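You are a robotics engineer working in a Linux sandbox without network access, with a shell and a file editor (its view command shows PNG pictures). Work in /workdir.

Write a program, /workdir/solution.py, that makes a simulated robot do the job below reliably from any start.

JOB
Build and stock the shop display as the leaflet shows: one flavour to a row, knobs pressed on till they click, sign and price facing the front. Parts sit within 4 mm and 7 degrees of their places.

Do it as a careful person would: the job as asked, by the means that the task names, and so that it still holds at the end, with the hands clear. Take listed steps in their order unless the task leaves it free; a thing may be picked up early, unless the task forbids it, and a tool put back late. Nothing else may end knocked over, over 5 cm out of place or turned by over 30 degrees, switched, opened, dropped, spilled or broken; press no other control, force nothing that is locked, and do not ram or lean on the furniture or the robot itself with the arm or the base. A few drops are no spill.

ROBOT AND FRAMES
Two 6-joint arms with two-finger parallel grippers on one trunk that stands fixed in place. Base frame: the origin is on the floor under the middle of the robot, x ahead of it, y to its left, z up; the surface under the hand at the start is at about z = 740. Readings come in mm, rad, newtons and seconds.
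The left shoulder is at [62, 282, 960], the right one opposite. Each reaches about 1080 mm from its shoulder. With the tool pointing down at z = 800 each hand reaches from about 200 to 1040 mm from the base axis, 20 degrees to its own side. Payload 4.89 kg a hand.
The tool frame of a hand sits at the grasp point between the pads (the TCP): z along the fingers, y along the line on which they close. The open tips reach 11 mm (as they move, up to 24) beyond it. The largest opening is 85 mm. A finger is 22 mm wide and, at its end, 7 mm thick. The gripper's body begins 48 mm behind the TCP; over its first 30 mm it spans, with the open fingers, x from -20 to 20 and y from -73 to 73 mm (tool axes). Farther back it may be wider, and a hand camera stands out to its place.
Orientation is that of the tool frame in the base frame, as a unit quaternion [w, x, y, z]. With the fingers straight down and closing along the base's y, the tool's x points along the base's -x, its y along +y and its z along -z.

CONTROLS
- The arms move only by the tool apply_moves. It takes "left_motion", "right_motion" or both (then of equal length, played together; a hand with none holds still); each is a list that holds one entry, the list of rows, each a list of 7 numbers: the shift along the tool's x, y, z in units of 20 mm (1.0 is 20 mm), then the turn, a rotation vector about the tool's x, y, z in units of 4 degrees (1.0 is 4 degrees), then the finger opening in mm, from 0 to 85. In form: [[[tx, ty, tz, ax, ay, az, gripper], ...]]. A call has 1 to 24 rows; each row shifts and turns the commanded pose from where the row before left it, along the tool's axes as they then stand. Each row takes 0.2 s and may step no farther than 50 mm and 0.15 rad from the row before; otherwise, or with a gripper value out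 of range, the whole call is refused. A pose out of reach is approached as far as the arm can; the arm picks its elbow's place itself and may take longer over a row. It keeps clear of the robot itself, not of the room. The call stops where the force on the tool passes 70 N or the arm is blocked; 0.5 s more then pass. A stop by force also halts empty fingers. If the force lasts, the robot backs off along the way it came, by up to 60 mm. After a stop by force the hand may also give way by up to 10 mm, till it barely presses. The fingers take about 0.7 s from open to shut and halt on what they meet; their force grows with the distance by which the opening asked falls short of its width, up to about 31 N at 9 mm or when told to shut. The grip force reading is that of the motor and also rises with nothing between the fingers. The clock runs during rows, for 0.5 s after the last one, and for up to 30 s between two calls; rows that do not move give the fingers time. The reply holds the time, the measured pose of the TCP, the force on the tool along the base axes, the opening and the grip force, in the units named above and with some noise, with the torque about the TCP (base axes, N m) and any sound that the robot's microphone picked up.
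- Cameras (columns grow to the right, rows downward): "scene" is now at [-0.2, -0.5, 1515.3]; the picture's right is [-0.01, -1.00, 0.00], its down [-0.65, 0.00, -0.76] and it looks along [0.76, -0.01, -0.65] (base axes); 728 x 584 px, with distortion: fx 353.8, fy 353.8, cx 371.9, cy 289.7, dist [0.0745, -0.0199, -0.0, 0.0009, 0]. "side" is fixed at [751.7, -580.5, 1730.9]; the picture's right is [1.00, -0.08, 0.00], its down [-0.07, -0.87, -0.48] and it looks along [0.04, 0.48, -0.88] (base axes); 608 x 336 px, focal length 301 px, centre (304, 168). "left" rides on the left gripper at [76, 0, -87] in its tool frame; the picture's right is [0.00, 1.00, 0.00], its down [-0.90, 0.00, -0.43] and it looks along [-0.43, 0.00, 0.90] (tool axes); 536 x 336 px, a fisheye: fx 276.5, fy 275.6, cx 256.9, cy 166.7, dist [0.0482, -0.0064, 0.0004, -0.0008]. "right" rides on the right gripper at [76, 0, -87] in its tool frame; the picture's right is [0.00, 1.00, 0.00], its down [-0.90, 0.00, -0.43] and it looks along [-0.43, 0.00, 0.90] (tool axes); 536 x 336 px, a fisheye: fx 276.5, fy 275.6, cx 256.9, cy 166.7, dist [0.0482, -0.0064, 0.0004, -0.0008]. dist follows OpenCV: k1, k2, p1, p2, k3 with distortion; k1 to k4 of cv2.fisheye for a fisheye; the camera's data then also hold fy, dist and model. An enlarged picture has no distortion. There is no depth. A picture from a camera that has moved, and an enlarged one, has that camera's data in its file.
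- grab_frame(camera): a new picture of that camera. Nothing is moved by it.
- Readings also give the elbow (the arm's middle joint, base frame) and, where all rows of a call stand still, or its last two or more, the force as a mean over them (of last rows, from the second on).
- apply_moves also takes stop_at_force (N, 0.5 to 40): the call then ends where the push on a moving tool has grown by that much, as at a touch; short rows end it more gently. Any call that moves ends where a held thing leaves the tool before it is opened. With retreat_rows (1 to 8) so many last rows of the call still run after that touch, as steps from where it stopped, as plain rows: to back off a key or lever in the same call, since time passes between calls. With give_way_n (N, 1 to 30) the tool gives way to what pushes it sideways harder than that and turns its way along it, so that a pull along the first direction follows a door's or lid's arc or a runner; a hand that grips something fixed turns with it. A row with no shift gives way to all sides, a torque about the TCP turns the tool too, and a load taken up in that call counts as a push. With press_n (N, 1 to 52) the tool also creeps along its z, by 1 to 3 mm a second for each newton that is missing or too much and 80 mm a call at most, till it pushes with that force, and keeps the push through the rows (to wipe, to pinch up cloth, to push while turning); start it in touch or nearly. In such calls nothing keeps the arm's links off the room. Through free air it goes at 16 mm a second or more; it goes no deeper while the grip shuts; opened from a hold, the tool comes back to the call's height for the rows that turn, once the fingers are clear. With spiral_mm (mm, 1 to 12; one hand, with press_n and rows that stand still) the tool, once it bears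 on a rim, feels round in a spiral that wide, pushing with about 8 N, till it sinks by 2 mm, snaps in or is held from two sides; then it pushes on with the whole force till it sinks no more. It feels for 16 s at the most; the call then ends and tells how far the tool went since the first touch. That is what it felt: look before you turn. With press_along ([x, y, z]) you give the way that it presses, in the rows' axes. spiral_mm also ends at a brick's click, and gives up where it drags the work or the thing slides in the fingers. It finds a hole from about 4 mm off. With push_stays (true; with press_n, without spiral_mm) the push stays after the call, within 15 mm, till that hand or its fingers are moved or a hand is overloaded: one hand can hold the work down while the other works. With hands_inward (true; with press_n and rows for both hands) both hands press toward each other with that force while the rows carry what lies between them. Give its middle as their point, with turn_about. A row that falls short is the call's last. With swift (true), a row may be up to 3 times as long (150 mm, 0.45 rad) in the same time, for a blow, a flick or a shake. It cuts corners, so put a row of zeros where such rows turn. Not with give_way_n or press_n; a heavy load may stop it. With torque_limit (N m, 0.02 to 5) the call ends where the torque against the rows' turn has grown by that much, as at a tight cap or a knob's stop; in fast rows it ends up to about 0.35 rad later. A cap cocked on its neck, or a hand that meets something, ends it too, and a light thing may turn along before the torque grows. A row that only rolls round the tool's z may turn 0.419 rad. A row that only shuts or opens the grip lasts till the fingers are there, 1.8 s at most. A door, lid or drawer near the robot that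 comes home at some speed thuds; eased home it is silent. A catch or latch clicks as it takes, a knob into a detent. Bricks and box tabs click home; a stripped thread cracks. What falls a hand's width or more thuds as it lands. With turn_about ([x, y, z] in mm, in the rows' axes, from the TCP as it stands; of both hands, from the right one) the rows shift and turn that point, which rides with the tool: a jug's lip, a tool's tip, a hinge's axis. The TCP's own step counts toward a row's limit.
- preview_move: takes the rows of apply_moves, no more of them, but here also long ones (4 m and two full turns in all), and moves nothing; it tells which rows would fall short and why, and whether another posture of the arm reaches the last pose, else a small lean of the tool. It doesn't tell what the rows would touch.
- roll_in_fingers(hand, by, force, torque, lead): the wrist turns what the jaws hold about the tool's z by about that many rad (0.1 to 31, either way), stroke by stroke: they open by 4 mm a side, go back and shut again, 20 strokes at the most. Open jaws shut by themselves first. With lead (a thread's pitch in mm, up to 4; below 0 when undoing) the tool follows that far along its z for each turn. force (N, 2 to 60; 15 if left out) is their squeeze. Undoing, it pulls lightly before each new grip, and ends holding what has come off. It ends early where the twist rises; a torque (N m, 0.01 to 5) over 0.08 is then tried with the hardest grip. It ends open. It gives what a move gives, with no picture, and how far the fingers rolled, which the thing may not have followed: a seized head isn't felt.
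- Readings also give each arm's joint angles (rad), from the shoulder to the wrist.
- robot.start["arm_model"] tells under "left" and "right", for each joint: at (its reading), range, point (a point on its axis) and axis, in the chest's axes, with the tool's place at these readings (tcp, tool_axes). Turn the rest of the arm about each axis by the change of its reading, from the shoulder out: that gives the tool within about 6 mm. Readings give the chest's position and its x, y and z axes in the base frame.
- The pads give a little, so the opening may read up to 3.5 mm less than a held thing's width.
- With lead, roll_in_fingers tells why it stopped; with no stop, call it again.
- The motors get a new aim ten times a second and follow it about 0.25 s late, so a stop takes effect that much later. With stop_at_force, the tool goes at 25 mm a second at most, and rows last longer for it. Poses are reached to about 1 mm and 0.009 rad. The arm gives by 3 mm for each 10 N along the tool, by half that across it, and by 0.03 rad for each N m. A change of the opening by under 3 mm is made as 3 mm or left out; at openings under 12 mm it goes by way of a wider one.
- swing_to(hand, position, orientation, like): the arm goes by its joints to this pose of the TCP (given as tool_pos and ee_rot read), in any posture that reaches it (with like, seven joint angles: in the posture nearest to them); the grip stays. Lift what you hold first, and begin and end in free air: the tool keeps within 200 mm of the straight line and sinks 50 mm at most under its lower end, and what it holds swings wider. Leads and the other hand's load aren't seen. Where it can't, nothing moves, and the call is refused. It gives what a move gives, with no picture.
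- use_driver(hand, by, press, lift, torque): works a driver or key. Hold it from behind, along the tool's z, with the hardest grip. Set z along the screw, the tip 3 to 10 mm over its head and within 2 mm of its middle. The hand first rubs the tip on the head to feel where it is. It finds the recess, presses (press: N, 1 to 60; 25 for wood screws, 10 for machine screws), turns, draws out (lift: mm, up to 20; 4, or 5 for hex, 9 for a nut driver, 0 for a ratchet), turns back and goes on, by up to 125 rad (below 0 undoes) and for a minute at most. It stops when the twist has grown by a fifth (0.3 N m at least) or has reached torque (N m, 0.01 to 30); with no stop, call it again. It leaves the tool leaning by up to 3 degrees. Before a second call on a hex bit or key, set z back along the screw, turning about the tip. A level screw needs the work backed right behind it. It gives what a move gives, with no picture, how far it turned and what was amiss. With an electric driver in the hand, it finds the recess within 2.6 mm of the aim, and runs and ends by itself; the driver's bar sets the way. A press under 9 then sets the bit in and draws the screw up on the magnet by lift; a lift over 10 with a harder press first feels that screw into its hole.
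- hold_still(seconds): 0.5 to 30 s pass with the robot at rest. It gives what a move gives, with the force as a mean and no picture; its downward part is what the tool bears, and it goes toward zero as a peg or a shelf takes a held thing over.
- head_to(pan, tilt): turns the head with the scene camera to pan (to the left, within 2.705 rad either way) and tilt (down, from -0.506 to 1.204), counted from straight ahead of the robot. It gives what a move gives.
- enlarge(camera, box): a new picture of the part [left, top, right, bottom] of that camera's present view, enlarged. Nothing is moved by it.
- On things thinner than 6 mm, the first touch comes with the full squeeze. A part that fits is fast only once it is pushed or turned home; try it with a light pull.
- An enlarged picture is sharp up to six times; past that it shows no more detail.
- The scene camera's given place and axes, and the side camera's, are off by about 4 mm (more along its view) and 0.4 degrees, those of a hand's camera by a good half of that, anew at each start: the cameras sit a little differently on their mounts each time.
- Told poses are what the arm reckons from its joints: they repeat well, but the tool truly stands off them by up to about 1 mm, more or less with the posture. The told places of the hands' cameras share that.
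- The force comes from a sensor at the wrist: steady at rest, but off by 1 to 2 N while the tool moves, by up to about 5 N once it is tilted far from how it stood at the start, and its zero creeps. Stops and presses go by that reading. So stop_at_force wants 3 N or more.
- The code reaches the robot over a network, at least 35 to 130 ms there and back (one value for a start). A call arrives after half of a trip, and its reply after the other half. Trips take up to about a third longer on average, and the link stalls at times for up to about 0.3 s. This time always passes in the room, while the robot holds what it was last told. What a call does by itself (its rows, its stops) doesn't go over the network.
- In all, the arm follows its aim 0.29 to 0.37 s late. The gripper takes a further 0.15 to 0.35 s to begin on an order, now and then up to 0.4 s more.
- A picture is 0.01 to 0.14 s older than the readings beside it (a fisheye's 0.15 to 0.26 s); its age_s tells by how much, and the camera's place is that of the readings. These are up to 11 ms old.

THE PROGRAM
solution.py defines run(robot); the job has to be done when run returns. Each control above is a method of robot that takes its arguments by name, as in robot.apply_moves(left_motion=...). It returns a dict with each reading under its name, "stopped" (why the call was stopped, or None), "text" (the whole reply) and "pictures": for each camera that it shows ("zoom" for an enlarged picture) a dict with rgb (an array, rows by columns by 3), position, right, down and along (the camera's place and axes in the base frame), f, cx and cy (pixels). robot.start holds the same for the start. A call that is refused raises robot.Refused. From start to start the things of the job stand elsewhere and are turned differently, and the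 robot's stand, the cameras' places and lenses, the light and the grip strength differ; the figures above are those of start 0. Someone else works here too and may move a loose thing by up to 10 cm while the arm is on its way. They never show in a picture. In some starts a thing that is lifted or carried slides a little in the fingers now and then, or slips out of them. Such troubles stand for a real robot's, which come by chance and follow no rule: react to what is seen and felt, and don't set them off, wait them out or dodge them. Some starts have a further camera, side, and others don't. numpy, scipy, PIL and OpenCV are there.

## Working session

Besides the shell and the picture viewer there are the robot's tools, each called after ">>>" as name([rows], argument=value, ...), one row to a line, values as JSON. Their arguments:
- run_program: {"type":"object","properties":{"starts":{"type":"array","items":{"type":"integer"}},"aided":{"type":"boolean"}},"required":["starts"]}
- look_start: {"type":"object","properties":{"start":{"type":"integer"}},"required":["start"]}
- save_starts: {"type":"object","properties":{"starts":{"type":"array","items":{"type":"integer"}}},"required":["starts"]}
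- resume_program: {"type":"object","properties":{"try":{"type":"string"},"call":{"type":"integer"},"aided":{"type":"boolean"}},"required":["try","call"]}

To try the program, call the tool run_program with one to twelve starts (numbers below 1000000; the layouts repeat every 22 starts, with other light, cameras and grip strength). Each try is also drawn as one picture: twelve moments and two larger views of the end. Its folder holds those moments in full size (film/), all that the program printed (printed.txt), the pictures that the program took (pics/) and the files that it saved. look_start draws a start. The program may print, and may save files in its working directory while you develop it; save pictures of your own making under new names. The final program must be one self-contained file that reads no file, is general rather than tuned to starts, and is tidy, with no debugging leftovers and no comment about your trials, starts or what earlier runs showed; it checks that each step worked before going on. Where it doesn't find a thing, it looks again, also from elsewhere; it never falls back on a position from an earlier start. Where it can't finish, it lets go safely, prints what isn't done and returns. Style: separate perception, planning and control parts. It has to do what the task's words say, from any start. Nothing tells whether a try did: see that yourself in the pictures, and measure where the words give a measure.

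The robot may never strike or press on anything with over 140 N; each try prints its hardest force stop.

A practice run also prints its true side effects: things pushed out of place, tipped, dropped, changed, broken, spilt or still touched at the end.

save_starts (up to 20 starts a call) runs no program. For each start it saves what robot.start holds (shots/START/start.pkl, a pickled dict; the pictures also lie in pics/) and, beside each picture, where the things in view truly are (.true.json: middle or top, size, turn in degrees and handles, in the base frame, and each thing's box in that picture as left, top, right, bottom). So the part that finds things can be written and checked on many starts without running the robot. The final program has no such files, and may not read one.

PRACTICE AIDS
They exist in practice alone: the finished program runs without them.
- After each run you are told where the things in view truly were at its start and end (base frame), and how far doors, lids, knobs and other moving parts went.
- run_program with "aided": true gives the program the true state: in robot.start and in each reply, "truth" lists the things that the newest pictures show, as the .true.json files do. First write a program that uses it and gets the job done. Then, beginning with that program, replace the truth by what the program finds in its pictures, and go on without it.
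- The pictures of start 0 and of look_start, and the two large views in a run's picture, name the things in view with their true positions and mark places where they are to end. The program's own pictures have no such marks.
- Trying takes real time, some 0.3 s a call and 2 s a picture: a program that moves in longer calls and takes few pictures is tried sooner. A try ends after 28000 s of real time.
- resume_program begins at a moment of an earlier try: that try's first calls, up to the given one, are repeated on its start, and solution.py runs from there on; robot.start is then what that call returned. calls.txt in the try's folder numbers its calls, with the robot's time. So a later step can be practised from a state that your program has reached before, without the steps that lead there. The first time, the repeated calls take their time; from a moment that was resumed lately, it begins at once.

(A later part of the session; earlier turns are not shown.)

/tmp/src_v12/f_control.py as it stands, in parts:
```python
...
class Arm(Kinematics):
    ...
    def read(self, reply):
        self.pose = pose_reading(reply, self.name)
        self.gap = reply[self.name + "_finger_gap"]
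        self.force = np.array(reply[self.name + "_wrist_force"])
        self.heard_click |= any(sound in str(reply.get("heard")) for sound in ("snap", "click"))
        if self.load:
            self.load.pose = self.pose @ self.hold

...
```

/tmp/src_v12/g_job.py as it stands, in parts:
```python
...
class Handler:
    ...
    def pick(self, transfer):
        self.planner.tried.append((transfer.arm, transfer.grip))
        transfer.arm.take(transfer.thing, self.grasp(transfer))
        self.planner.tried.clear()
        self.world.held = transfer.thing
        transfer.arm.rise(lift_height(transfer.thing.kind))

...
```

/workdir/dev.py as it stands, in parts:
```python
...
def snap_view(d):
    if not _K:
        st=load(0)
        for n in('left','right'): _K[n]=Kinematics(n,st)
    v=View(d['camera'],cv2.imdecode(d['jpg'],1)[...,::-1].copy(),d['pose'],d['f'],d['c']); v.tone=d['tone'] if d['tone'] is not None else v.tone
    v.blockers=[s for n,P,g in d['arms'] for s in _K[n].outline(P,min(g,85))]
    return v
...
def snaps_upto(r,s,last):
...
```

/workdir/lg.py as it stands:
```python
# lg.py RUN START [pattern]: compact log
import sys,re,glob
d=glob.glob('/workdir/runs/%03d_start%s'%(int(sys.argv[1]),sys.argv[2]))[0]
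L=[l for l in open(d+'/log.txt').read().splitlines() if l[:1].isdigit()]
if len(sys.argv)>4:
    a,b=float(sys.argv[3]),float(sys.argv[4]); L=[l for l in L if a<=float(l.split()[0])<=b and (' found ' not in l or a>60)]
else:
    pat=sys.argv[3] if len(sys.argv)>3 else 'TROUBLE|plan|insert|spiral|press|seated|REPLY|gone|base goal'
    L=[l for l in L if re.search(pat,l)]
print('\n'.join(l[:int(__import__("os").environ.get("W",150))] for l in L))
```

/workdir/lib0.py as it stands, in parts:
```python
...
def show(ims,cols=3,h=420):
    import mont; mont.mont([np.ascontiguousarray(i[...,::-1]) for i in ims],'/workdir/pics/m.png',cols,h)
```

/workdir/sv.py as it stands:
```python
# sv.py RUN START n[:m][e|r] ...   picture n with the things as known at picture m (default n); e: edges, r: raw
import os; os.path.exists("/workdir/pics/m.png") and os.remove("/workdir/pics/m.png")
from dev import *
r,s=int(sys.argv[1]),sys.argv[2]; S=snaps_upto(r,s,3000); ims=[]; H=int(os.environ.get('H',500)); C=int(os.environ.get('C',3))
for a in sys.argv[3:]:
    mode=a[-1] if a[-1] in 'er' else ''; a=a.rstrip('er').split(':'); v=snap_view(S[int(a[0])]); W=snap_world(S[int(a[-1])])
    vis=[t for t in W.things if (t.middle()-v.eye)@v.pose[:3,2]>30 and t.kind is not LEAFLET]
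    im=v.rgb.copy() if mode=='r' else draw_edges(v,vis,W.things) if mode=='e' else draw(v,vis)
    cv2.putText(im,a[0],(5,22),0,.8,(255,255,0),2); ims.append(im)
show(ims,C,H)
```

```bash
cd /workdir && cat src/e_planning.py
```

```text
# ======================================================================================
# Planning: grips
# ======================================================================================

APPROACH_GAP, RELEASE_GAP = 12.0, 6.0
LIFT = 65.0

# Ways to pinch each kind: x and height of the point between the pads, lowest height that the
# pads may reach down to, width, direction of closing (0 is along the part's y), and cost.
PINCHES = {
    SHORT_POST: [(0, 15, 3.5, 24, 0, 0), (0, 19, 7, 24, 0, 0.6), (0, 20, 11, 24, 0, 2)],
    TALL_POST: [(0, 42, 24, 24, 0, 0), (0, 50, 36, 24, 0, 0.5)],
    KNOB: [(0, 12, 3.5, 22, 0, 0), (0, 15, 9.5, 22, 0, 3)],
    SHELF: [(0, 8, 1.5, 58, 0, 0), (-22, 8, 1.5, 58, 0, 1.5), (22, 8, 1.5, 58, 0, 1.5)],
    SIGN: [(x, 100, 80, 12, yaw, abs(x) / 20) for x in (0, -25, 25) for yaw in (0, np.pi)],
    PRICE: [(x, 25, low, 14, yaw, cost) for yaw in (0, np.pi)
            for x, low, cost in ((0, 11, 0), (-28, 12, 0.3), (28, 12, 0.3), (-28, 19, 0.8), (28, 19, 0.8))]
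    + [(0, 24, 12, 80, yaw, 6) for yaw in (-np.pi / 2, np.pi / 2)],
    **{kind: [(0, 46, 31, 52, 0, 0), (0, 47, 36, 52, 0, 0.5)] for kind in TUBS}}

# The same for parts that are fallen or hemmed in: x and height of the point, the axis along
# which the pads close, and width.
FALLEN_PINCHES = {
    SHORT_POST: [(0, height, EY, 24) for height in (3, 13, 19, 26)] + [(0, 24.5, EZ, 49)],
    TALL_POST: [(0, height, EY, 24) for height in (14, 36, 56)],
    KNOB: [(0, height, EY, 22) for height in (2, 8, 12, 17)] + [(0, 10, EZ, 20)],
    SIGN: [(-PEG_X, 40, EX, 10), (PEG_X, 40, EX, 10), (0, 91, EZ, 46)],
    PRICE: [(0, 13, EX, 80), (0, 19, EX, 80), (0, 16, EZ, 32), (-30, 16, EY, 14), (0, 16, EY, 14), (30, 16, EY, 14)],
    **{kind: [(0, 46, EY, 52), (0, 20, EY, 47), (0, 26, EZ, 52)] for kind in TUBS}}


@dataclass(eq=False)
class Grip:
    """The tool's pose in the frame of the part that it holds."""
    tool: np.ndarray
    width: float
    cost: float = 0.0


def pinch(point, depth, width, yaw, tilt):
    return tool_poses([*point, yaw, 0, tilt]) @ shift(z=depth - tip_reach(width))


def pinch_depth(room, tilt):
    """How far the tips may reach past a point that has so much room below it."""
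    return min((room - PAD_HALF_WIDTH * abs(np.sin(tilt))) / np.cos(tilt), 22)


@lru_cache(maxsize=None)
def hand_spheres(opening):
    return np.vstack([solid.spheres() for solid in finger_solids(opening)]
                     + [solid.spheres(1.1) for solid in HAND_SOLIDS + [CAMERA_GUARD]])


def spares_the_part(kind, grip):
    """Whether only the pads touch a part in a grip."""
    spheres = hand_spheres(round(grip.width + 1))
    margins = np.where(spheres[:, 2] < -45, 5.0, -0.5)
    return clearance(kind.solids, transform(grip.tool[None], spheres[:, :3]), spheres[:, 3] + margins)[0] > 0


def upright_grips(kind):
    return [Grip(pinch((x, 0, height), depth, width, yaw, tilt), width, cost + (tilt / (28 * DEG)) ** 2)
            for x, height, lowest, width, yaw, cost in PINCHES[kind] for tilt in np.arange(-48, 49, 8) * DEG
            if (depth := pinch_depth(height - lowest, tilt)) > 2]


def contact_area(kind, grip):
    """How many square mm of a pad, the lesser of the two, lie on a part in a grip."""
    across, along = spread(PAD_HALF_WIDTH - 0.5, 1), tip_reach(grip.width) - np.arange(0.5, 37)
    faces = [lattice(across, [side * grip.width / 2], along) for side in (-1, 1)]
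    return min(np.any([solid.distance(transform(grip.tool, face)) < 0.3 for solid in kind.solids], 0).sum()
               for face in faces)


def fallen_grips(kind):
    """Grips from all round each line of closing; the less of the pads they use, the more they cost."""
    grips = []
    for x, height, axis, width in FALLEN_PINCHES[kind]:
        frame = shift(x, 0, height) @ turn(swing(EY, axis))
        tilts = np.arange(0, 360, 15) if kind.period or axis is not EZ else [0]
        yaws = (0, np.pi) if kind.period or axis is EZ else [0]
        for tilt, yaw, depth in itertools.product(tilts, yaws, (10, 3.5) if kind in TUBS else (8, 4.5, 1.5, -2.5)):
            grip = Grip(frame @ pinch((0, 0, 0), depth, width, yaw, tilt * DEG), width)
            if (area := contact_area(kind, grip)) > 35:
                grips.append(replace(grip, cost=120 / area + length((x, 0, height) - kind.middle) / 40))
    return grips


def bridge_grips(board):
    """Grips on the bridges between a board's pockets."""
    middle, width = transform(board.hollows[1].pose, EZ * (POCKET_DEPTH / 2 - 2)), 25
    return [Grip(pinch(middle + EX * x, pinch_depth(POCKET_DEPTH - 3.5, tilt), width, yaw, tilt), width,
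                 (tilt / (10 * DEG)) ** 2)
            for x in (-34, 34) for yaw in (-np.pi / 2, np.pi / 2) for tilt in np.arange(-16, 17, 8) * DEG]


@lru_cache(maxsize=None)
def grips_of(kind, upright=True):
    if kind is BASE or (kind is SHELF and not upright):
        return bridge_grips(kind)
    return [grip for grip in (upright_grips if upright else fallen_grips)(kind) if spares_the_part(kind, grip)]


def lift_height(kind):
    """How far a part is lifted straight up before it is carried off."""
    return {SIGN: 36.0, SHELF: 48.0}.get(kind, LIFT)


def hand_gaps(arm, tools, opening, obstacles, limit=30.0):
    """For each tool pose, the least gap between hand or wrist and the obstacles; 0 on the table."""
    spheres = hand_spheres(round(opening))
    link_centres, link_radii = arm.link_spheres(tools)
    centres = np.concatenate([transform(tools, spheres[:, :3]), link_centres], 1)
    radii = np.r_[spheres[:, 3], link_radii]
    over_table = centres[..., 2] - radii - TABLE - np.r_[6.0 * (spheres[:, 2] < -45), 20 + 0 * link_radii]
    return np.where(over_table.min(1) > 0.5, clearance(obstacles, centres, radii, limit), 0.0)


def part_gaps(kind, poses, obstacles, limit=30.0):
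    return clearance(obstacles, transform(poses, kind.spheres[:, :3]), kind.spheres[:, 3], limit)


def stance_costs(arm, tools, opening, lift, obstacles):
    """Cost of each tool pose, from the room and the reach that it has when rising straight up."""
    costs, steep = np.full(len(tools), np.inf), tools[:, 2, 2] < -0.55
    tools = tools[steep]
    slack = np.minimum(arm.slack(tools), arm.slack(raised(tools, lift)))
    gaps = np.where(slack > 0, 14.0, 0.0)
    for height in lift * np.array([0, 0.15, 0.35, 0.65, 1]):
        alive = np.flatnonzero(gaps > 0.8)
        if len(alive):
            found = hand_gaps(arm, raised(tools[alive], height), opening, obstacles, 14.0)
            gaps[alive] = np.minimum(gaps[alive], found)
    joints = arm.solve(tools)
    costs[steep] = (np.where(gaps > 0.8, 8 / np.maximum(gaps + 0.5, 1), np.inf) + np.maximum(1 - slack / 30, 0) ** 2
                    + 0.15 * joints["roll"] ** 2 + 0.5 * joints["splay"] ** 2)
    return costs


def best_stances(arm, grips, poses, spare_opening, lift, obstacles):
    """For each grip, the least cost over the part's possible poses and the pose that has it."""
    tools = poses[None] @ np.array([grip.tool for grip in grips])[:, None]
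    widths = np.array([grip.width for grip in grips])
    costs = np.zeros(tools.shape[:2])
    for width in np.unique(widths):
        opening = min(width + spare_opening, FULL_OPENING)
        found = stance_costs(arm, tools[widths == width].reshape(-1, 4, 4), opening, lift, obstacles)
        costs[widths == width] = found.reshape(-1, len(poses))
    return costs.min(1), poses[costs.argmin(1)]


# ======================================================================================
# Planning: paths
# ======================================================================================

def along_path(waypoints, step, turn_step):
    """Rows of tool coordinates through the waypoints, the first left out."""
    rows = []
    for start, end in zip(waypoints, waypoints[1:]):
        count = max(length((end - start)[:3]) / step, np.abs(end - start)[3:].sum() / turn_step)
        if count > 1e-3:
            rows += list(np.linspace(start, end, int(np.ceil(count)) + 1)[1:])
    return np.array(rows or waypoints[-1:])


def exit_waypoints(arm, start, height, refuge, spare):
    """Straight up as far as the arm reaches, then up to the height and toward a refuge till reach is to spare."""
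    column = np.tile(start, (12, 1))
    column[:, 2] = np.linspace(start[2], height, 12)
    reached = np.cumprod(arm.slack(tool_poses(column)) > 0).sum()
    row = np.linspace(column[-1], np.r_[refuge, column[-1, 2:]], int(length(refuge - start[:2]) / 8) + 2)
    slack = arm.slack(tool_poses(row))
    return [column[max(reached - 1, 0)], row[np.argmax(slack >= min(spare, slack.max()))]]


def plan_path(arm, start, goal, opening, obstacles, refuge, load):
    """Waypoints from one tool pose to another, or None.  A load is a kind and its pose in the tool."""
    ample = 40.0 if load and load[0] is SIGN else 24.0  # the sign can slide far in the fingers and still be held

    def gaps(waypoints):
        """The least gap along the waypoints, and by how much the gaps fail to widen away from the first."""
        rows = np.vstack([waypoints[0], along_path(waypoints, 12, 0.07)])
        tools = tool_poses(rows)
        if arm.slack(tools[1:]).min() < -2:
            return -1.0, ample
        found = hand_gaps(arm, tools, opening, obstacles, ample)
        if load:
            poses = tools @ load[1]
            over_table = transform(poses, load[0].corners)[..., 2].min(1) - TABLE
            found = np.min([found, part_gaps(load[0], poses, obstacles, ample), over_table], 0)
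        return found.min(), np.max(np.minimum(0.6 * length((rows - rows[0])[:, :2]), ample) - found, initial=0)

    start, goal = arm.coordinates(start), arm.coordinates(goal)
    at_ends = np.array([gaps([end, end])[0] for end in (start, goal)])
    if length((goal - start)[:3]) < 40 and gaps([start, goal])[0] > min(*at_ends, 12) - 1:
        return [start, goal]
    best, best_merit = None, -np.inf
    for rise, spare in itertools.product((0, 25, 50, 80, 115, 155, 200), (4, 70, 170)):
        height, toll = max(start[2], goal[2]) + rise, 0.01 * rise + 0.005 * spare
        if ample - toll <= best_merit:
            continue
        out, back = ([end] + exit_waypoints(arm, end, height, refuge, spare) for end in (start, goal))
        crossing = gaps([out[-1], back[-1]])[0]
        if crossing < 4 or crossing - toll <= best_merit:
            continue
        on_exits, shortfalls = np.transpose([gaps(out), gaps(back)])
        squeeze = np.maximum(np.minimum(at_ends - 1, 5) - on_exits, 0).sum()
        merit = min(crossing, ample - shortfalls.max()) - 5 * squeeze - toll
        if np.all(on_exits > np.minimum(at_ends - 1, 1.5)) and merit > best_merit:
            best, best_merit = out + back[::-1], merit
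    return best


def viewpoint(arm, target, distance, yaw):
    """A tool pose from which the hand's camera sees a point, leaning no more than the reach demands."""
    outward = unit(np.r_[target[:2] - arm.shoulder[:2], 0])
    upright = tool_poses([0, 0, 0, np.arctan2(outward[1], outward[0]) + yaw, 0, 0])
    for lean in np.arange(0, 42, 3) * DEG:
        tool = turn(np.cross(outward, EZ) * lean) @ upright
        camera = tool @ CAMERA_IN_TOOL
        tool[:3, 3] = target - distance * camera[:3, :3] @ unit(np.array([0, -0.15, 1])) - camera[:3, 3]
        if arm.slack(tool[None])[0] > 15:
            return tool
    return None


def parking_pose(arm):
    return tool_poses([480, -600 * arm.inward, TABLE + 310, 0, 0, 0])


# ======================================================================================
# Planning: moving the parts and the base
# ======================================================================================

@dataclass(eq=False)
class Transfer:
    """One arm takes a thing, which is in the pose start, with a grip and brings it to the pose end."""
    arm: Kinematics
    thing: Thing
    grip: Grip
    start: np.ndarray
    end: np.ndarray
    cost: float
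    spare_opening: float = APPROACH_GAP


def tipped_toward(thing, point, lean):
    """The pose of the sign when it is tipped on its feet toward a point."""
    side = np.sign(transform(inverse(thing.pose), point)[1])
    return thing.pose @ turn(EX * -side * lean, np.array([0, side * 14.0, 0]))


class Planner:
    """Chooses arms, grips, free spots on the table and the base's place."""

    def __init__(self, world, arms):
        self.world, self.arms = world, arms
        self.reserved = []  # solids that nothing is to be put into
        self.moved_aside = []
        self.tried = []  # each arm and grip tried since a part was last taken

    def obstacles(self, *but):
        """The solids of all other things; those that tip at a touch are given a wide berth."""
        tippy = self.world.loose(SIGN, LEAFLET)
        return [solid.grown(5.0 * (thing in tippy)) for thing in self.world.others(*but) for solid in thing.solids()]

    def route(self, arm, start, goal, opening, thing=None, hold=None):
        """Waypoints, if need be by way of an upright pose high up, or None; a carried thing stays over the table."""
        refuge, load, table = arm.shoulder[:2], None, self.world.table
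        if thing:
            refuge, load = np.clip(refuge, table.min(0) + 130, table.max(0) - 130), (thing.kind, hold)
        conditions = opening, self.obstacles(thing), refuge, load
        if path := plan_path(arm, start, goal, *conditions):
            return path
        hub = tool_poses([max(refuge[0], 700), -200 * arm.inward, TABLE + 300, 0, 0, 0])
        legs = [plan_path(arm, *ends, *conditions) for ends in ((start, hub), (hub, goal))]
        return legs[0] + legs[1][1:] if all(legs) else None

    def pickups(self, thing, *but, anyhow=False):
        """For each arm and grip that can take a thing, a transfer that goes no farther."""
        astray = thing in self.world.astray()
        anyhow |= thing.kind is SHELF and astray  # by its sides it would roll out
        kind, grips, lift = thing.kind, grips_of(thing.kind, thing.upright and not anyhow), lift_height(thing.kind)
        obstacles = self.obstacles(thing, *but)
        neighbours = solids_of(self.world.others(thing, *but, *self.world.display()))
        best = {}
        for arm in self.arms if grips else ():
            ways = [(equivalents(kind, thing.pose), APPROACH_GAP, 0.0)]
            if kind is SIGN and not astray:
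                ways += [(tipped_toward(thing, arm.shoulder, lean * DEG)[None], 26 + 3.4 * lean, 1 + lean / 5)
                         for lean in (5, 9, 13, 17)]
            for poses, spare, extra in ways:
                column = np.array([raised(poses[0], height) for height in np.linspace(10, lift, 6)])
                if part_gaps(kind, column, neighbours).min() < -2:
                    continue
                for grip, cost, pose in zip(grips, *best_stances(arm, grips, poses, spare, lift, obstacles)):
                    cost += grip.cost + extra + 2 * max(self.tried.count((arm, grip)) - 1, 0)
                    transfer = Transfer(arm, thing, grip, pose, pose, cost, spare)
                    best[arm, grip] = min(transfer, best.get((arm, grip), transfer), key=lambda option: option.cost)
        return [transfer for transfer in best.values() if np.isfinite(transfer.cost)]

    def transfers(self, pickups, ends):
        """The ways to carry on from the pickups to any of the poses, the cheapest first."""
        found = []
        for arm in self.arms:
            if own := [pickup for pickup in pickups if pickup.arm is arm]:
                thing = own[0].thing
                stances = best_stances(arm, [pickup.grip for pickup in own], ends, RELEASE_GAP,
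                                       lift_height(thing.kind), self.obstacles(thing))
                found += [replace(pickup, end=end, cost=pickup.cost + cost)
                          for pickup, cost, end in zip(own, *stances) if np.isfinite(cost)]
        return sorted(found, key=lambda transfer: transfer.cost)

    def first_with_path(self, transfers):
        for transfer in transfers[:8]:
            kind, grip = transfer.thing.kind, transfer.grip
            start, end = (raised(pose @ grip.tool, lift_height(kind)) for pose in (transfer.start, transfer.end))
            if self.route(transfer.arm, start, end, grip.width, transfer.thing, inverse(grip.tool)):
                return transfer
        return None

    def direct(self, thing, place):
        """A transfer that takes a thing straight to a place, or None."""
        ends = equivalents(thing.kind, self.world.goal(place))
        return self.first_with_path(self.transfers(self.pickups(thing), ends))

    def free_spots(self, thing, arms, rest, count=4):
        """Poses on the table with room around them that are handy for the arms, the best first."""
        kind, table = thing.kind, self.world.table
        along_base = yaw_of(self.world.base.pose) + np.array([0, np.pi / 2] if kind.period else [0])
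        yaws = along_base if rest[2, 2] > 0.5 else [0.0]
        spots = lattice(*[np.arange(low, high, 14.0) for low, high in zip(table.min(0), table.max(0))], yaws)
        farthest = np.max([length(spots[:, :2] - arm.shoulder[:2]) for arm in arms], 0)
        poses, farthest = resting(spots[farthest < 960], rest), farthest[farthest < 960]
        footprint = kind.corners[transform(rest, kind.corners)[:, 2] < 4]
        margins = inside_by(table, transform(poses, footprint)).min(1)
        obstacles, limit = self.obstacles(thing) + self.reserved, 50.0 if thing.upright and kind is not SIGN else 110.0
        heights = (0, -70) if kind is SIGN else (0, 70)  # nothing is to end up under the sign's plate
        gaps = np.min([part_gaps(kind, raised(poses, height), obstacles, limit) for height in heights], 0)
        costs = (60 / np.maximum(gaps, 1) + 40 / np.maximum(margins, 1) + (np.maximum(farthest - 780, 0) / 110) ** 2
                 + length(poses[:, :2, 3] - thing.pose[:2, 3]) / 700)
        costs[(gaps < 12) | (margins < 15)] = np.inf
        chosen = []
        while len(chosen) < count and np.isfinite(costs.min()):
            chosen.append(poses[costs.argmin()])
            costs[length(poses[:, :2, 3] - chosen[-1][:2, 3]) < 50] = np.inf
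        return chosen

    def to_free_spots(self, pickups, rest, later_arm=None):
        """Transfers to free spots, from which the given arm can take the thing later."""
        arms = {pickup.arm for pickup in pickups}
        for arm in sorted(arms, key=lambda arm: length(arm.shoulder - pickups[0].start[:3, 3])):
            own = [pickup for pickup in pickups if pickup.arm is arm]
            thing = own[0].thing
            either_way_round = rest[2, 2] > 0.5 and (thing.kind is PRICE or not thing.upright)
            for spot in self.free_spots(thing, [arm, later_arm or arm], rest):
                ends = equivalents(thing.kind, spot)
                if either_way_round:
                    ends = np.vstack([ends, ends @ turn(EZ * np.pi)])
                if transfer := self.first_with_path(self.transfers(own, ends)):
                    yield transfer

    def stand_aside(self, thing, later_arm=None, anyhow=False):
        """A transfer that stands a thing on a free spot, or None."""
        return first_of(self.to_free_spots(self.pickups(thing, anyhow=anyhow), np.eye(4), later_arm))

    def pull_out(self, things):
        """As a last resort, a transfer that takes one of the things to a free spot with any grip that holds."""
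        return first_of(self.stand_aside(thing, anyhow=True) for thing in things if self.moved_aside.count(thing) < 2)

    def lay_aside(self, thing):
        """Transfers that lay a fallen part on free spots, first those that leave its top toward the robot."""
        pickups = self.pickups(thing)
        for heading, rest in itertools.product((180, 135, -135, 90, -90, 0), thing.kind.rests[1:]):
            if rest[2, 2] > -0.5 or heading == 180:
                yield from self.to_free_spots(pickups, turn(EZ * (heading * DEG - np.arctan2(*rest[1::-1, 2]))) @ rest)

    def set_aside(self, thing):
        """A transfer that stands a thing on a free spot or, failing that, lays it where it is easier to stand up."""
        if (transfer := self.stand_aside(thing)) or thing.upright:
            return transfer
        pose, into_the_clear = thing.pose, None
        for transfer in self.lay_aside(thing):
            thing.pose = transfer.end
            helps = self.stand_aside(thing)
            thing.pose, into_the_clear = pose, into_the_clear or transfer
            if helps:
                return transfer
        return into_the_clear if self.moved_aside.count(thing) < 2 else None

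    def drop_off(self, arm):
        """A transfer that takes what an arm holds to a free spot, or None."""
        thing, grip = arm.load, Grip(inverse(arm.hold), arm.load_width)
        rest = min(thing.kind.rests, key=lambda rest: length(rest[2, :3] - thing.pose[2, :3]))
        for spot in self.free_spots(thing, [arm], rest, 8):
            costs, ends = best_stances(arm, [grip], equivalents(thing.kind, spot), RELEASE_GAP,
                                       lift_height(thing.kind), self.obstacles(thing))
            if np.isfinite(costs[0]):
                return Transfer(arm, thing, grip, thing.pose, ends[0], costs[0])
        return None

    def placing_arm(self, place):
        """The arm that gets a part into a place most easily, or None if the display leaves no room."""
        kind, obstacles = place.kind, solids_of(self.world.display())
        grips, poses = grips_of(kind), equivalents(kind, self.world.goal(place))
        costs = {arm: min(best_stances(arm, grips, poses, RELEASE_GAP, lift_height(kind), obstacles)[0]
                          + [grip.cost for grip in grips]) for arm in self.arms}
        return min((arm for arm in self.arms if np.isfinite(costs[arm])), key=costs.get, default=None)

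    def hindrances(self, thing):
        """The loose parts that hinder the hands from taking a thing, each with the room that a hand needs."""
        gaps = {other: part_gaps(thing.kind, thing.pose[None], other.solids(), 200.0)[0] - other.kind.size[2]
                for other in self.world.loose(*PARTS) if other is not thing}
        near = sorted((other for other in gaps if gaps[other] < 70), key=gaps.get)[:5]
        without, without_all = {other: self.pickups(thing, other) for other in near}, self.pickups(thing, *near)
        for other in sorted(near, key=lambda other: -len(without[other])):
            if without_all and self.moved_aside.count(other) < 2:
                pickup = min(without[other] or without_all, key=lambda option: option.cost)
                tool, opening = pickup.start @ pickup.grip.tool, pickup.grip.width + APPROACH_GAP
                yield other, [solid.grown(8.0) for height in (0, LIFT)
                              for solid in pickup.arm.outline(raised(tool, height), min(opening, FULL_OPENING))]

    def clear_away(self, thing, room):
        """A transfer that takes a thing to a free spot outside the solids of a room, or None."""
        self.reserved = room
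        transfer = self.set_aside(thing)
        self.reserved = []
        return transfer

    def make_room(self, things):
        """A transfer that takes away a part which hinders the hands from getting at any of the things."""
        return first_of(self.clear_away(other, room) for thing in things for other, room in self.hindrances(thing))

    def tidy_up(self):
        """The next move toward having all loose parts stand on the table, or None."""
        things = sorted(self.world.astray(), key=lambda thing: -thing.middle()[2])
        return first_of(map(self.set_aside, things)) or self.make_room(things) or self.pull_out(things)

    def next_transfer(self, place):
        """The next move toward filling a place, and whether it ends there."""
        goal, direct = self.world.goal(place), []
        things = sorted((thing for thing in self.world.loose(place.kind) if thing.upright),
                        key=lambda thing: length(thing.middle() - goal[:3, 3]))
        for thing in things:
            if not any(transfer.cost < 7 for transfer in direct):
                direct += filter(None, [self.direct(thing, place)])
        best = min(direct, key=lambda transfer: transfer.cost, default=None)
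        if best and best.cost < 11:
            return best, True
        arm = self.placing_arm(place)
        for thing in things:
            if self.moved_aside.count(thing) < (1 if best else 2):
                transfer = self.stand_aside(thing, arm)
                if transfer and (best is None or transfer.cost < best.cost - 2):
                    return transfer, False
        return (best, True) if best else (self.make_room(things) or self.pull_out(things), False)

    def stretch(self, poses):
        """How hard it is to reach the back row with the base in each of the poses."""
        left, right = sorted(self.arms, key=lambda arm: arm.inward)
        back_row = transform(poses, [(0, BACK_ROW, 0), (POCKET_XS[-1], BACK_ROW, 0)])[..., :2]
        return ((np.maximum(length(back_row[:, 0] - right.shoulder[:2]) - 855, 0) / 18) ** 2
                + (np.maximum(length(back_row[:, 1] - left.shoulder[:2]) - 960, 0) / 30) ** 2)

    def base_goal(self):
        """Where the base should stand.

        There it faces the robot and its back row is within easy reach; on the way it meets
        as few parts as may be.
        """
        world, start = self.world, self.world.base.pose
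        facing = -np.pi / 2
        yaws = {facing, facing + np.clip(wrap(yaw_of(start) - facing), -8 * DEG, 8 * DEG)}
        spots = lattice(start[0, 3] + np.arange(-200, 41, 10), start[1, 3] + np.arange(-120, 121, 15), sorted(yaws))
        goals = resting(spots, np.eye(4))
        costs = (self.stretch(goals) + length(goals[:, :2, 3] - start[:2, 3]) / 150
                 + np.abs(wrap(yaw_of(goals) - yaw_of(start))))
        costs[inside_by(world.table, transform(goals, BASE.solids[0].corners())).min(1) < 12] = np.inf
        best = (np.inf, None)
        for index in np.argsort(costs)[:120]:
            if costs[index] >= best[0]:
                break
            penalty = sum({LEAFLET: 100, SIGN: 6, SHELF: 3}.get(thing.kind, 1)
                          for thing in self.in_the_way(goals[index]))
            best = min(best, (costs[index] + penalty, goals[index]), key=lambda option: option[0])
        return best[1]

    def base_track(self, goal):
        """Poses of the base as it slides to a goal and turns there."""
        start = self.world.base.pose
        begin, end = (np.r_[pose[:2, 3], yaw_of(pose)] for pose in (start, goal))
        end[2] = begin[2] + wrap(end[2] - begin[2])
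        corner = np.r_[end[:2], begin[2]]
        slide = np.linspace(begin, corner, int(length(corner - begin) / 12) + 2)
        swivel = np.linspace(corner, end, int(abs(end[2] - begin[2]) / 0.05) + 2)
        return resting(np.vstack([slide, swivel[1:]]), np.eye(4))

    def in_the_way(self, goal):
        """The things that the base would meet, or come closer to than is good, on its way to a goal."""
        track, board = self.base_track(goal), BASE.solids[0]
        backs = np.linalg.inv(track @ board.pose)
        found = []
        for thing in self.world.others(*self.world.display()):
            spheres = thing.kind.spheres[thing.kind.spheres[:, 2] < 50]
            local = transform(backs, transform(thing.pose, spheres[:, :3]))
            gaps = (length(np.maximum(np.abs(local[..., :2]) - board.half[:2], 0)) - spheres[:, 3]).min(1)
            if gaps.min() < min(12, gaps[0] - 2):
                found.append(thing)
        return found

    def base_grip(self, goal):
        """A transfer that slides the base to a goal, or None."""
        track, options = self.base_track(goal), []
        obstacles = self.obstacles(self.world.base)
        for arm, grip in itertools.product(self.arms, grips_of(BASE)):
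            tools = track @ grip.tool
            if np.abs(np.diff(arm.solve(tools)["roll"])).max() < 1:
                cost = stance_costs(arm, tools, 45, LIFT, obstacles).max() + grip.cost
                options.append(Transfer(arm, self.world.base, grip, track[0], goal, cost, 18.0))
        best = min(options, key=lambda transfer: transfer.cost)
        return best if np.isfinite(best.cost) else None
```

```bash
cd /workdir && python3 lg.py 040 5 835 905 | cut -c1-150 | grep -v lies | head -50; grep -A8 "^8[45]. *found\|^8[78]. *found" runs/040_start5/log.txt | grep found; echo; python3 lg.py 040 311 600 880 | cut -c1-150 | grep -v 'lies\|settle' | head -120
```

```text
836 gripped knob 22.00 [-0.1 -0.1 -0.7]
838 INJECTED knob [741.9, -227.4, 892.2]
843 REPLY injected: the held thing left the tool {}
843 TROUBLE the knob slipped in the fingers 
852 pic 410 scene
852 pic 411 scene
852 pic 412 scene
852 found knob [818.1 -256.0 740.0] 0.86 0.88
852 pic 413 scene
862 pic 416 right
867 pic 418 right
867 identified None [818.1 -256.0 750.0]
867 TROUBLE the knob is not seen from close by 
875 pic 421 scene
875 pic 422 scene
875 pic 423 scene
875 found knob [818.2 -256.2 740.0] 0.86 0.88
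875 pic 424 scene
882 pic 426 right
887 pic 428 right
887 display [0.2 -0.3 -0.0] 0.96 3499
887   lined up 0.96 1096
887   lined up 0.98 956
887   fit shelf 1.00 605 [0.0 -0.1 -0.0 0.0 0.0 0.0]
887 seated top shelf 0.64 0.13 [-0.3 0.5 -0.1]
887   fit shelf 0.95 508 [-0.0 0.2 -0.1 -0.0 0.0 -0.0]
887 seated middle shelf 0.63 0.14 [0.2 0.5 -0.3]
887 TROUBLE no way to get at the knob 
887 TROUBLE no way to get at the knob 
887 TROUBLE no way to get at the knob 
887 TROUBLE no way to get at the knob 
887 TROUBLE no way to get at the knob 
887 TROUBLE no way to get at the knob 
887 TROUBLE no way to get at the knob 
887 TROUBLE no way to get at the knob 
887 TROUBLE no way to get at the knob 
887 TROUBLE no way to get at the knob 
887 TROUBLE no way to get at the knob 
887 TROUBLE no way to get at the knob 
887 TROUBLE no way to get at the knob 
852 found knob [818.1 -256.0 740.0] 0.86 0.88
875 found knob [818.2 -256.2 740.0] 0.86 0.88

600 pic 291 right
600 display [-0.0 0.1 0.0] 0.97 289
600   seat short post 0.00 0 [0.0 -0.0 -0.0 0.0 -0.0 -0.0]
600   fit knob 0.90 63 [-0.3 0.1 -0.1 -0.1 0.1 0.0]
602 insert left knob 12.42 [-1.2 -0.4 -0.1]
619 REPLY None {'the right tool went since the first touch': [0.0, -1.0, 0.0]}
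619 spiral 12.32
620 adrift [0.7 0.9 3.5] [-0.1 0.1 0.0]
622 pic 296 right
622 display [0.1 0.4 0.0] 0.89 300
622   seat short post 0.00 0 [-0.0 0.0 0.0 -0.0 -0.0 0.0]
622   fit knob 0.91 77 [-0.1 0.2 -0.0 -0.1 0.1 -0.0]
624 pic 299 right
624 display [-0.1 -0.3 -0.0] 0.89 293
624   seat short post 0.00 0 [-0.0 0.0 0.0 -0.0 -0.0 -0.0]
624   fit knob 0.92 65 [-0.2 0.1 -0.1 -0.1 0.1 0.0]
627 insert left knob 12.53 [-0.9 -0.7 0.2]
645 REPLY None {'the right tool went since the first touch': [-0.3, -0.3, 0.1]}
645 spiral 12.53
646 adrift [1.1 0.8 5.0] [-0.0 -0.0 -1.0]
648 pic 305 right
648 display [-0.1 0.0 -0.0] 0.86 301
648   seat short post 0.00 0 [0.0 0.0 0.0 -0.0 -0.0 -0.0]
648   fit knob 0.95 64 [-0.2 0.0 -0.1 -0.1 0.1 0.0]
649 pic 307 right
649 display [-0.0 0.1 0.0] 0.85 289
649   seat short post 0.00 0 [0.0 -0.0 0.0 0.0 0.0 0.0]
649   fit knob 0.86 64 [-0.1 0.0 -0.0 -0.1 0.1 0.0]
651 insert left knob 12.56 [-1.2 -0.4 -0.4]
668 REPLY None {'the right tool went since the first touch': [0.1, 0.4, 0.1]}
668 spiral 12.66
670 adrift [0.0 1.4 3.8] [-0.6 -0.1 -0.5]
671 TROUBLE the left knob doesn't go in 
680 pic 315 right
680   fit knob 0.90 63 [-0.6 0.0 -0.3 -0.0 0.1 0.0]
691 pic 321 right
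698 pic 324 scene
698 pic 325 scene
698 pic 326 scene
698 pic 327 scene
707 pic 330 right
712 pic 332 right
712 display [-0.0 -0.0 -0.0] 0.94 3289
712   lined up 0.97 1021
712   lined up 0.98 892
712   fit shelf 1.00 607 [0.1 0.0 -0.0 -0.0 0.0 0.0]
712 seated top shelf 0.95 0.11 [0.1 0.9 0.1]
712   fit shelf 1.00 533 [-0.9 -0.0 -0.2 0.0 0.1 -0.2]
712 seated middle shelf 1.08 0.18 [-1.0 0.5 -0.1]
712 plan left knob True knob right 2.49 [21.1 0.1 -0.1]
721 pic 335 right
725 pic 337 right
728 gripped knob 21.60 [0.0 0.2 -0.5]
736 pic 342 right
736 display [-0.1 -0.2 0.0] 0.96 438
736   seat short post 0.27 26 [-1.2 0.4 -0.1 0.0 -0.1 -0.0]
736   fit knob 0.78 64 [1.6 0.9 0.9 -0.0 0.0 0.0]
736   fit knob 0.92 64 [0.2 0.8 2.9 -0.1 2.1 -0.0]
742 pic 346 right
742 display [0.0 0.2 -0.0] 0.97 312
742   seat short post 0.00 0 [0.0 -0.0 -0.0 0.0 -0.0 -0.0]
742   fit knob 0.94 66 [-0.5 0.2 -0.2 -0.1 0.1 0.0]
746 insert left knob 12.23 [-0.5 -0.7 0.1]
763 REPLY None {'the right tool went since the first touch': [0.1, -0.6, 0.0]}
763 spiral 12.43
765 adrift [0.2 -0.2 4.0] [0.0 -0.0 0.9]
766 pic 353 right
766 display [0.2 -0.3 0.0] 0.96 316
766   seat short post 1.00 2 [-0.1 1.1 -0.0 -0.0 -0.0 -0.0]
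766   fit knob 0.94 64 [-0.3 0.1 -0.1 -0.1 0.1 0.0]
769 insert left knob 12.28 [-0.1 -0.6 0.5]
787 REPLY None {'the right tool went since the first touch': [-0.3, 0.1, 0.0]}
787 spiral 12.17
788 adrift [0.3 0.0 4.9] [-0.1 -0.1 0.5]
789 pic 359 right
789 display [-0.0 0.4 0.0] 0.81 321
789   seat short post 1.00 2 [-0.2 0.1 0.0 -0.0 -0.0 0.0]
789   fit knob 0.88 78 [-0.4 0.5 -0.2 -0.0 0.1 0.0]
791 pic 361 right
791 display [0.3 -0.0 0.0] 0.80 302
791   seat short post 0.00 0 [0.0 -0.0 0.0 -0.0 0.0 0.0]
791   fit knob 0.91 79 [-0.0 0.5 0.0 -0.0 0.1 0.0]
793 insert left knob 12.37 [-0.2 -0.3 -0.2]
810 REPLY None {'the right tool went since the first touch': [-0.2, -0.4, 0.0]}
810 spiral 12.28
812 adrift [0.6 -0.6 4.2] [0.0 -0.0 0.9]
813 pic 366 right
813 display [-0.1 -0.4 0.0] 0.96 315
813   seat short post 0.00 0 [0.0 -0.0 0.0 0.0 -0.0 0.0]
813   fit knob 0.94 64 [-0.1 0.1 -0.0 -0.1 0.1 0.0]
816 insert left knob 12.24 [-0.4 -0.2 0.1]
834 REPLY None {'the right tool went since the first touch': [0.0, -0.1, 0.0]}
834 spiral 12.24
835 adrift [0.3 -0.3 3.9] [-0.0 0.1 0.9]
836 TROUBLE the left knob doesn't go in 
856 pic 379 scene
856 pic 380 scene
856 pic 381 scene
856 pic 382 scene
867 pic 386 right
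872 pic 388 right
872 identified knob up -1.00 [734.4 -1.0 809.0]
872 plan tidy False knob right 4.53 [-0.0 -0.0 -1.0] [-1.0 0.0 0.0] [750.1 -414.8 751.0]
```

```bash
cd /workdir && python3 lg.py 040 311 540 602 | cut -c1-150 | grep -v 'lies\|settle'; grep "^5[45]. .*\(found\|not seen\)" runs/040_start311/log.txt; H=420 C=3 python3 sv.py 040 5 413r 416r 418r; cp pics/m.png pics/m1.png; grep "^867 *lies" runs/040_start5/log.txt | head -30
```

```text
543 pic 264 right
543 pic 265 scene
543 display [-0.1 0.0 -0.0] 0.92 1446
543   fit shelf 1.00 616 [0.0 -0.0 0.1 0.1 -0.0 0.0]
543 seated top shelf 0.89 0.15 [-0.0 0.9 0.1]
543 plan left knob True knob right 2.40 [21.1 -0.1 0.1]
549 pic 267 right
549 not seen knob [701.8 -346.6] -1.00 1.00
549 found knob [659.9 -341.5 740.0] 1.00 1.00
549 TROUBLE the knob is not where it was 
549 plan left knob True knob right 2.40 [21.1 -0.1 0.1]
552 pic 269 right
557 pic 272 right
560 gripped knob 21.30 [0.3 0.5 0.2]
566 pic 277 right
566 display [-0.1 -0.1 0.0] 0.95 431
566   seat short post 0.35 26 [-1.2 -0.3 -0.1 -0.0 -0.0 0.0]
566   fit knob 0.82 65 [0.3 0.9 0.2 -0.1 0.1 -0.0]
575 pic 283 right
575 display [0.1 0.2 0.0] 0.96 291
575   seat short post 0.00 0 [-0.0 0.0 -0.0 -0.0 -0.0 -0.0]
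575   fit knob 0.75 64 [0.4 1.0 0.3 -0.1 0.1 -0.0]
575   fit knob 0.91 65 [0.1 1.0 1.0 -0.1 1.9 -0.0]
575   fit knob 0.95 64 [-0.4 0.9 1.5 -0.1 1.5 -0.0]
578 insert left knob 12.75 [-0.8 -0.5 -0.1]
595 REPLY None {'the right tool went since the first touch': [-0.1, 0.2, 0.0]}
595 spiral 12.64
597 adrift [1.3 0.5 4.0] [-0.0 0.1 0.6]
598 pic 289 right
598 display [0.1 -0.2 0.0] 0.99 315
598   seat short post 0.00 0 [-0.0 -0.0 -0.0 0.0 0.0 0.0]
598   fit knob 0.90 63 [-0.3 0.0 -0.1 -0.1 0.1 0.0]
600 pic 291 right
600 display [-0.0 0.1 0.0] 0.97 289
600   seat short post 0.00 0 [0.0 -0.0 -0.0 0.0 -0.0 -0.0]
600   fit knob 0.90 63 [-0.3 0.1 -0.1 -0.1 0.1 0.0]
602 insert left knob 12.42 [-1.2 -0.4 -0.1]
549 not seen knob [701.8 -346.6] -1.00 1.00
549 found knob [659.9 -341.5 740.0] 1.00 1.00
867   lies knob [769.7 -257.6 842.0] 1.00 0.14 210 -0.62 0.00
867   lies knob [769.5 -256.9 842.0] -1.00 0.12 283 -0.55 0.00
867   lies knob [759.3 -232.2 834.3] 0.97 0.19 183 0.51 0.00
867   lies knob [756.8 -229.3 840.6] -0.96 0.20 242 0.54 -1.00
867   lies knob [768.2 -256.4 843.0] 0.00 0.15 253 -0.69 0.00
867   lies knob [766.3 -254.5 843.0] -0.00 0.24 253 -0.72 0.34
867   lies knob [755.6 -230.0 832.7] -0.45 0.12 248 0.40 0.32
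867   lies knob [760.8 -232.6 838.7] -0.66 0.21 285 0.15 -0.51
867   lies knob [769.5 -256.9 842.0] -1.00 0.11 283 -0.55 0.00
867   lies knob [769.6 -257.4 842.0] 1.00 0.12 210 -0.62 0.00
867   lies knob [759.3 -229.9 827.2] -0.90 0.26 289 0.36 -1.00
867   lies knob [755.6 -234.3 817.5] 0.99 0.38 212 0.60 0.00
867   lies knob [818.1 -256.0 750.0] 1.00 0.00 77 0.18 0.00
867   lies knob [818.1 -256.0 750.0] -1.00 0.00 139 0.18 -0.05
867   lies knob [802.3 -248.9 768.0] 0.88 0.00 81 0.77 0.00
867   lies knob [802.3 -248.9 768.0] -0.88 0.00 116 0.81 -1.00
```

View /workdir/pics/m1.png

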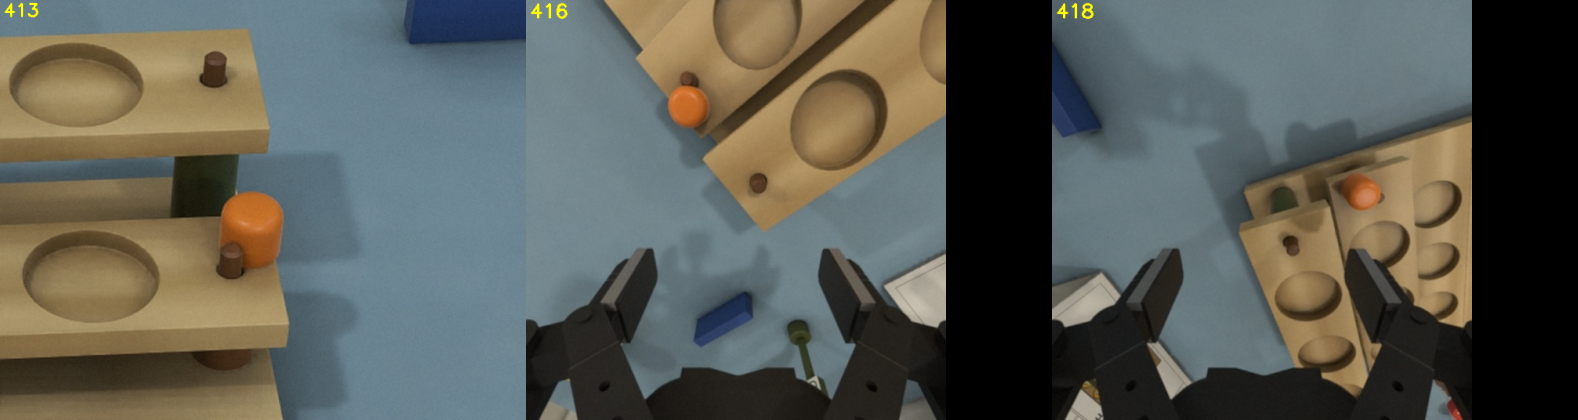

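```bash
cd /workdir && grep -n "knob" runs/040_start311/log.txt | head -24 | cut -c1-140; python3 - <<'E'
from dev import *
S=snaps_upto(40,311,400); ims=[]
ns=[n for n in S if S[n]['camera']!='scene']
import re
L=open('runs/040_start311/log.txt').read().splitlines(); pick=[]
for i,l in enumerate(L):
    if 'gripped knob' in l:
        p=[int(x.split()[2]) for x in L[:i] if ' pic ' in x][-1]; pick.append(p)
print(pick)
for n in pick[:4]+[267,386]:
    if n not in S: continue
    v=snap_view(S[n]); im=np.clip(v.rgb*2.,0,255).astype(np.uint8); cv2.putText(im,str(n),(5,22),0,.8,(255,255,0),2); ims.append(im)
show(ims,3,400)
E
```

```text
25:8 found knob [676.0 -260.8 740.0] 0.95 1.00
26:8 found knob [644.8 -136.1 740.0] 0.86 1.00
56:52 found knob [671.9 -253.2 740.0] 0.95 1.00
57:52 found knob [640.8 -128.6 740.0] 0.87 1.00
135:136 gripped knob 21.60 [0.1 0.6 0.0]
137:143   fit knob 1.00 78 [0.2 1.4 0.1 0.0 0.1 -0.0]
149:169 gripped knob 21.60 [0.3 -0.0 0.2]
151:176   fit knob 0.14 59 [-0.1 0.0 -0.1 -0.0 0.0 -0.0]
152:176   fit knob 0.13 62 [0.4 0.9 1.9 0.0 -0.2 -0.0]
153:176   fit knob 0.22 76 [0.7 1.1 1.0 0.0 -0.5 -0.0]
154:176   fit knob 0.15 60 [-0.5 0.6 3.6 0.0 3.4 -0.0]
155:176   fit knob 0.43 68 [-0.1 0.9 10.2 0.3 -27.9 -0.3]
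156:176   fit knob 0.73 117 [24.5 1.2 -18.7 0.6 79.9 -0.6]
157:176   fit knob 0.43 60 [0.1 0.2 6.0 0.0 0.1 -0.0]
369:543 plan left knob True knob right 2.40 [21.1 -0.1 0.1]
371:549 not seen knob [701.8 -346.6] -1.00 1.00
372:549 found knob [659.9 -341.5 740.0] 1.00 1.00
373:549 TROUBLE the knob is not where it was 
374:549 plan left knob True knob right 2.40 [21.1 -0.1 0.1]
379:560 gripped knob 21.30 [0.3 0.5 0.2]
383:566   fit knob 0.82 65 [0.3 0.9 0.2 -0.1 0.1 -0.0]
388:575   fit knob 0.75 64 [0.4 1.0 0.3 -0.1 0.1 -0.0]
389:575   fit knob 0.91 65 [0.1 1.0 1.0 -0.1 1.9 -0.0]
390:575   fit knob 0.95 64 [-0.4 0.9 1.5 -0.1 1.5 -0.0]
[50, 66, 272, 337, 393, 414, 442, 464]
```

View /workdir/pics/m.png

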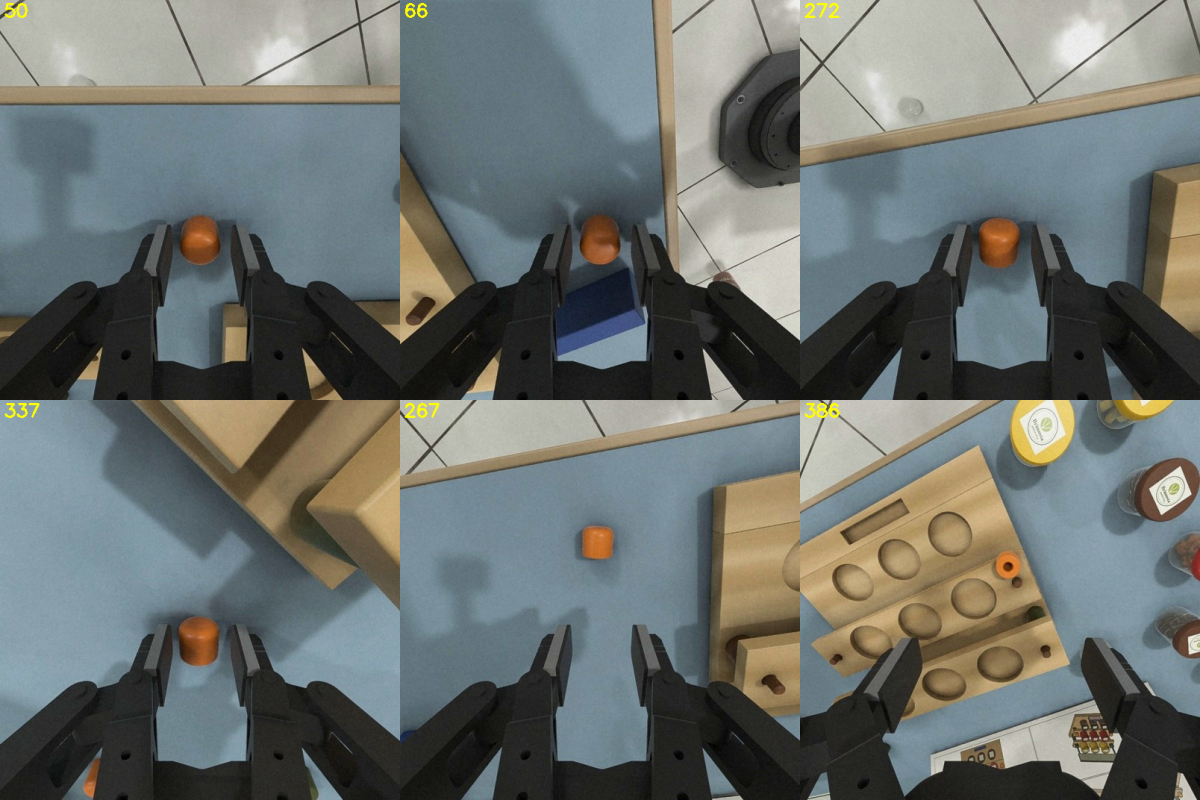

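```bash
cd /workdir && sed -n 145,166p runs/040_start311/log.txt | cut -c1-140; awk '$2>165 && $2<195' runs/040_start311/moves.txt | cut -c1-200; python3 - <<'E'
from dev import *
S=snaps_upto(40,311,100); ims=[]
for n in [k for k in sorted(S) if 66<=k<=82][:4]:
    v=snap_view(S[n]); im=np.clip(v.rgb*2.,0,255).astype(np.uint8); cv2.putText(im,str(n),(5,22),0,.8,(255,255,0),2); ims.append(im)
show(ims,4,360)
E
```

```text
161   along price block [30.7 -0.2] 1.00 88 0.71 114
162 settle 0 [-0.7 -0.4 -0.1]
166 pic 66 right
167 settle 1 [0.1 0.2 0.2]
169 gripped knob 21.60 [0.3 -0.0 0.2]
176 pic 71 right
176   fit knob 0.14 59 [-0.1 0.0 -0.1 -0.0 0.0 -0.0]
176   fit knob 0.13 62 [0.4 0.9 1.9 0.0 -0.2 -0.0]
176   fit knob 0.22 76 [0.7 1.1 1.0 0.0 -0.5 -0.0]
176   fit knob 0.15 60 [-0.5 0.6 3.6 0.0 3.4 -0.0]
176   fit knob 0.43 68 [-0.1 0.9 10.2 0.3 -27.9 -0.3]
176   fit knob 0.73 117 [24.5 1.2 -18.7 0.6 79.9 -0.6]
176   fit knob 0.43 60 [0.1 0.2 6.0 0.0 0.1 -0.0]
186 settle 0 [-0.2 -1.5 -0.3]
192 pic 77 right
192   along shelf [-62.0 -4.7] 0.84 19 0.67 12
192 not seen shelf [775.7 -453.8] 0.10 0.12
192 base goal [744.2 -123.1] -90.00
201 pic 80 right
202 settle 0 [-0.5 0.1 -0.9]
206 pic 83 right
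207 settle 1 [-0.3 -0.0 0.3]
#65 165.9 r [641.2 -129.5 770.3] [0.3 0.9 -0.5] gap 34.3 F [0.7 -0.2 -0.2] T [0.03, 0.09, 0.04] {'stop_at_force': 7.0}  
#67 167.3 r [641.5 -128.8 768.1] [0.4 0.9 -0.3] gap 34.3 F [0.5 -0.1 -0.4] T [0.02, 0.07, 0.03]   
#68 169.3 r [641.5 -128.8 768.1] [0.4 0.9 -0.3] gap 21.6 F [0.8 -0.2 -0.3] T [0.04, 0.13, 0.04]   
#69 171.7 r [641.2 -128.9 832.8] [0.1 0.8 -0.6] gap 21.6 F [0.7 0.1 -0.8] T [0.0, 0.09, 0.0]   
#70 176.2 r [698.5 -343.5 833.2] [0.4 1.3 0.3] gap 20.8 F [0.5 0.6 -0.5] T [-0.09, 0.07, 0.01]   
#72 182.1 r [673.8 -342.1 804.6] [-0.4 0.7 0.1] gap 20.8 F [2.4 0.1 -0.3] T [-0.01, 0.15, -0.07]   
#73 185.5 r [662.0 -341.9 790.1] [-0.3 -0.0 -0.2] gap 20.8 F [2.4 1.1 0.2] T [-0.05, 0.06, -0.23]   
#74 188.2 r [662.9 -342.3 756.4] [0.0 0.0 0.0] gap 20.8 F [2.5 0.9 1.3] T [-0.05, -0.02, -0.2] {'stop_at_force': 8.0} stopped in row 10 (right hand): the force on the tool changed by as much as 
#75 189.9 r [662.8 -342.3 756.4] [-0.1 0.0 0.0] gap 27.5 F [2.0 1.1 0.1] T [-0.07, 0.05, -0.22]   
#76 192.5 r [662.4 -341.6 821.4] [-0.5 0.7 0.0] gap 27.5 F [1.7 0.6 -0.6] T [-0.06, -0.08, -0.18]   
```

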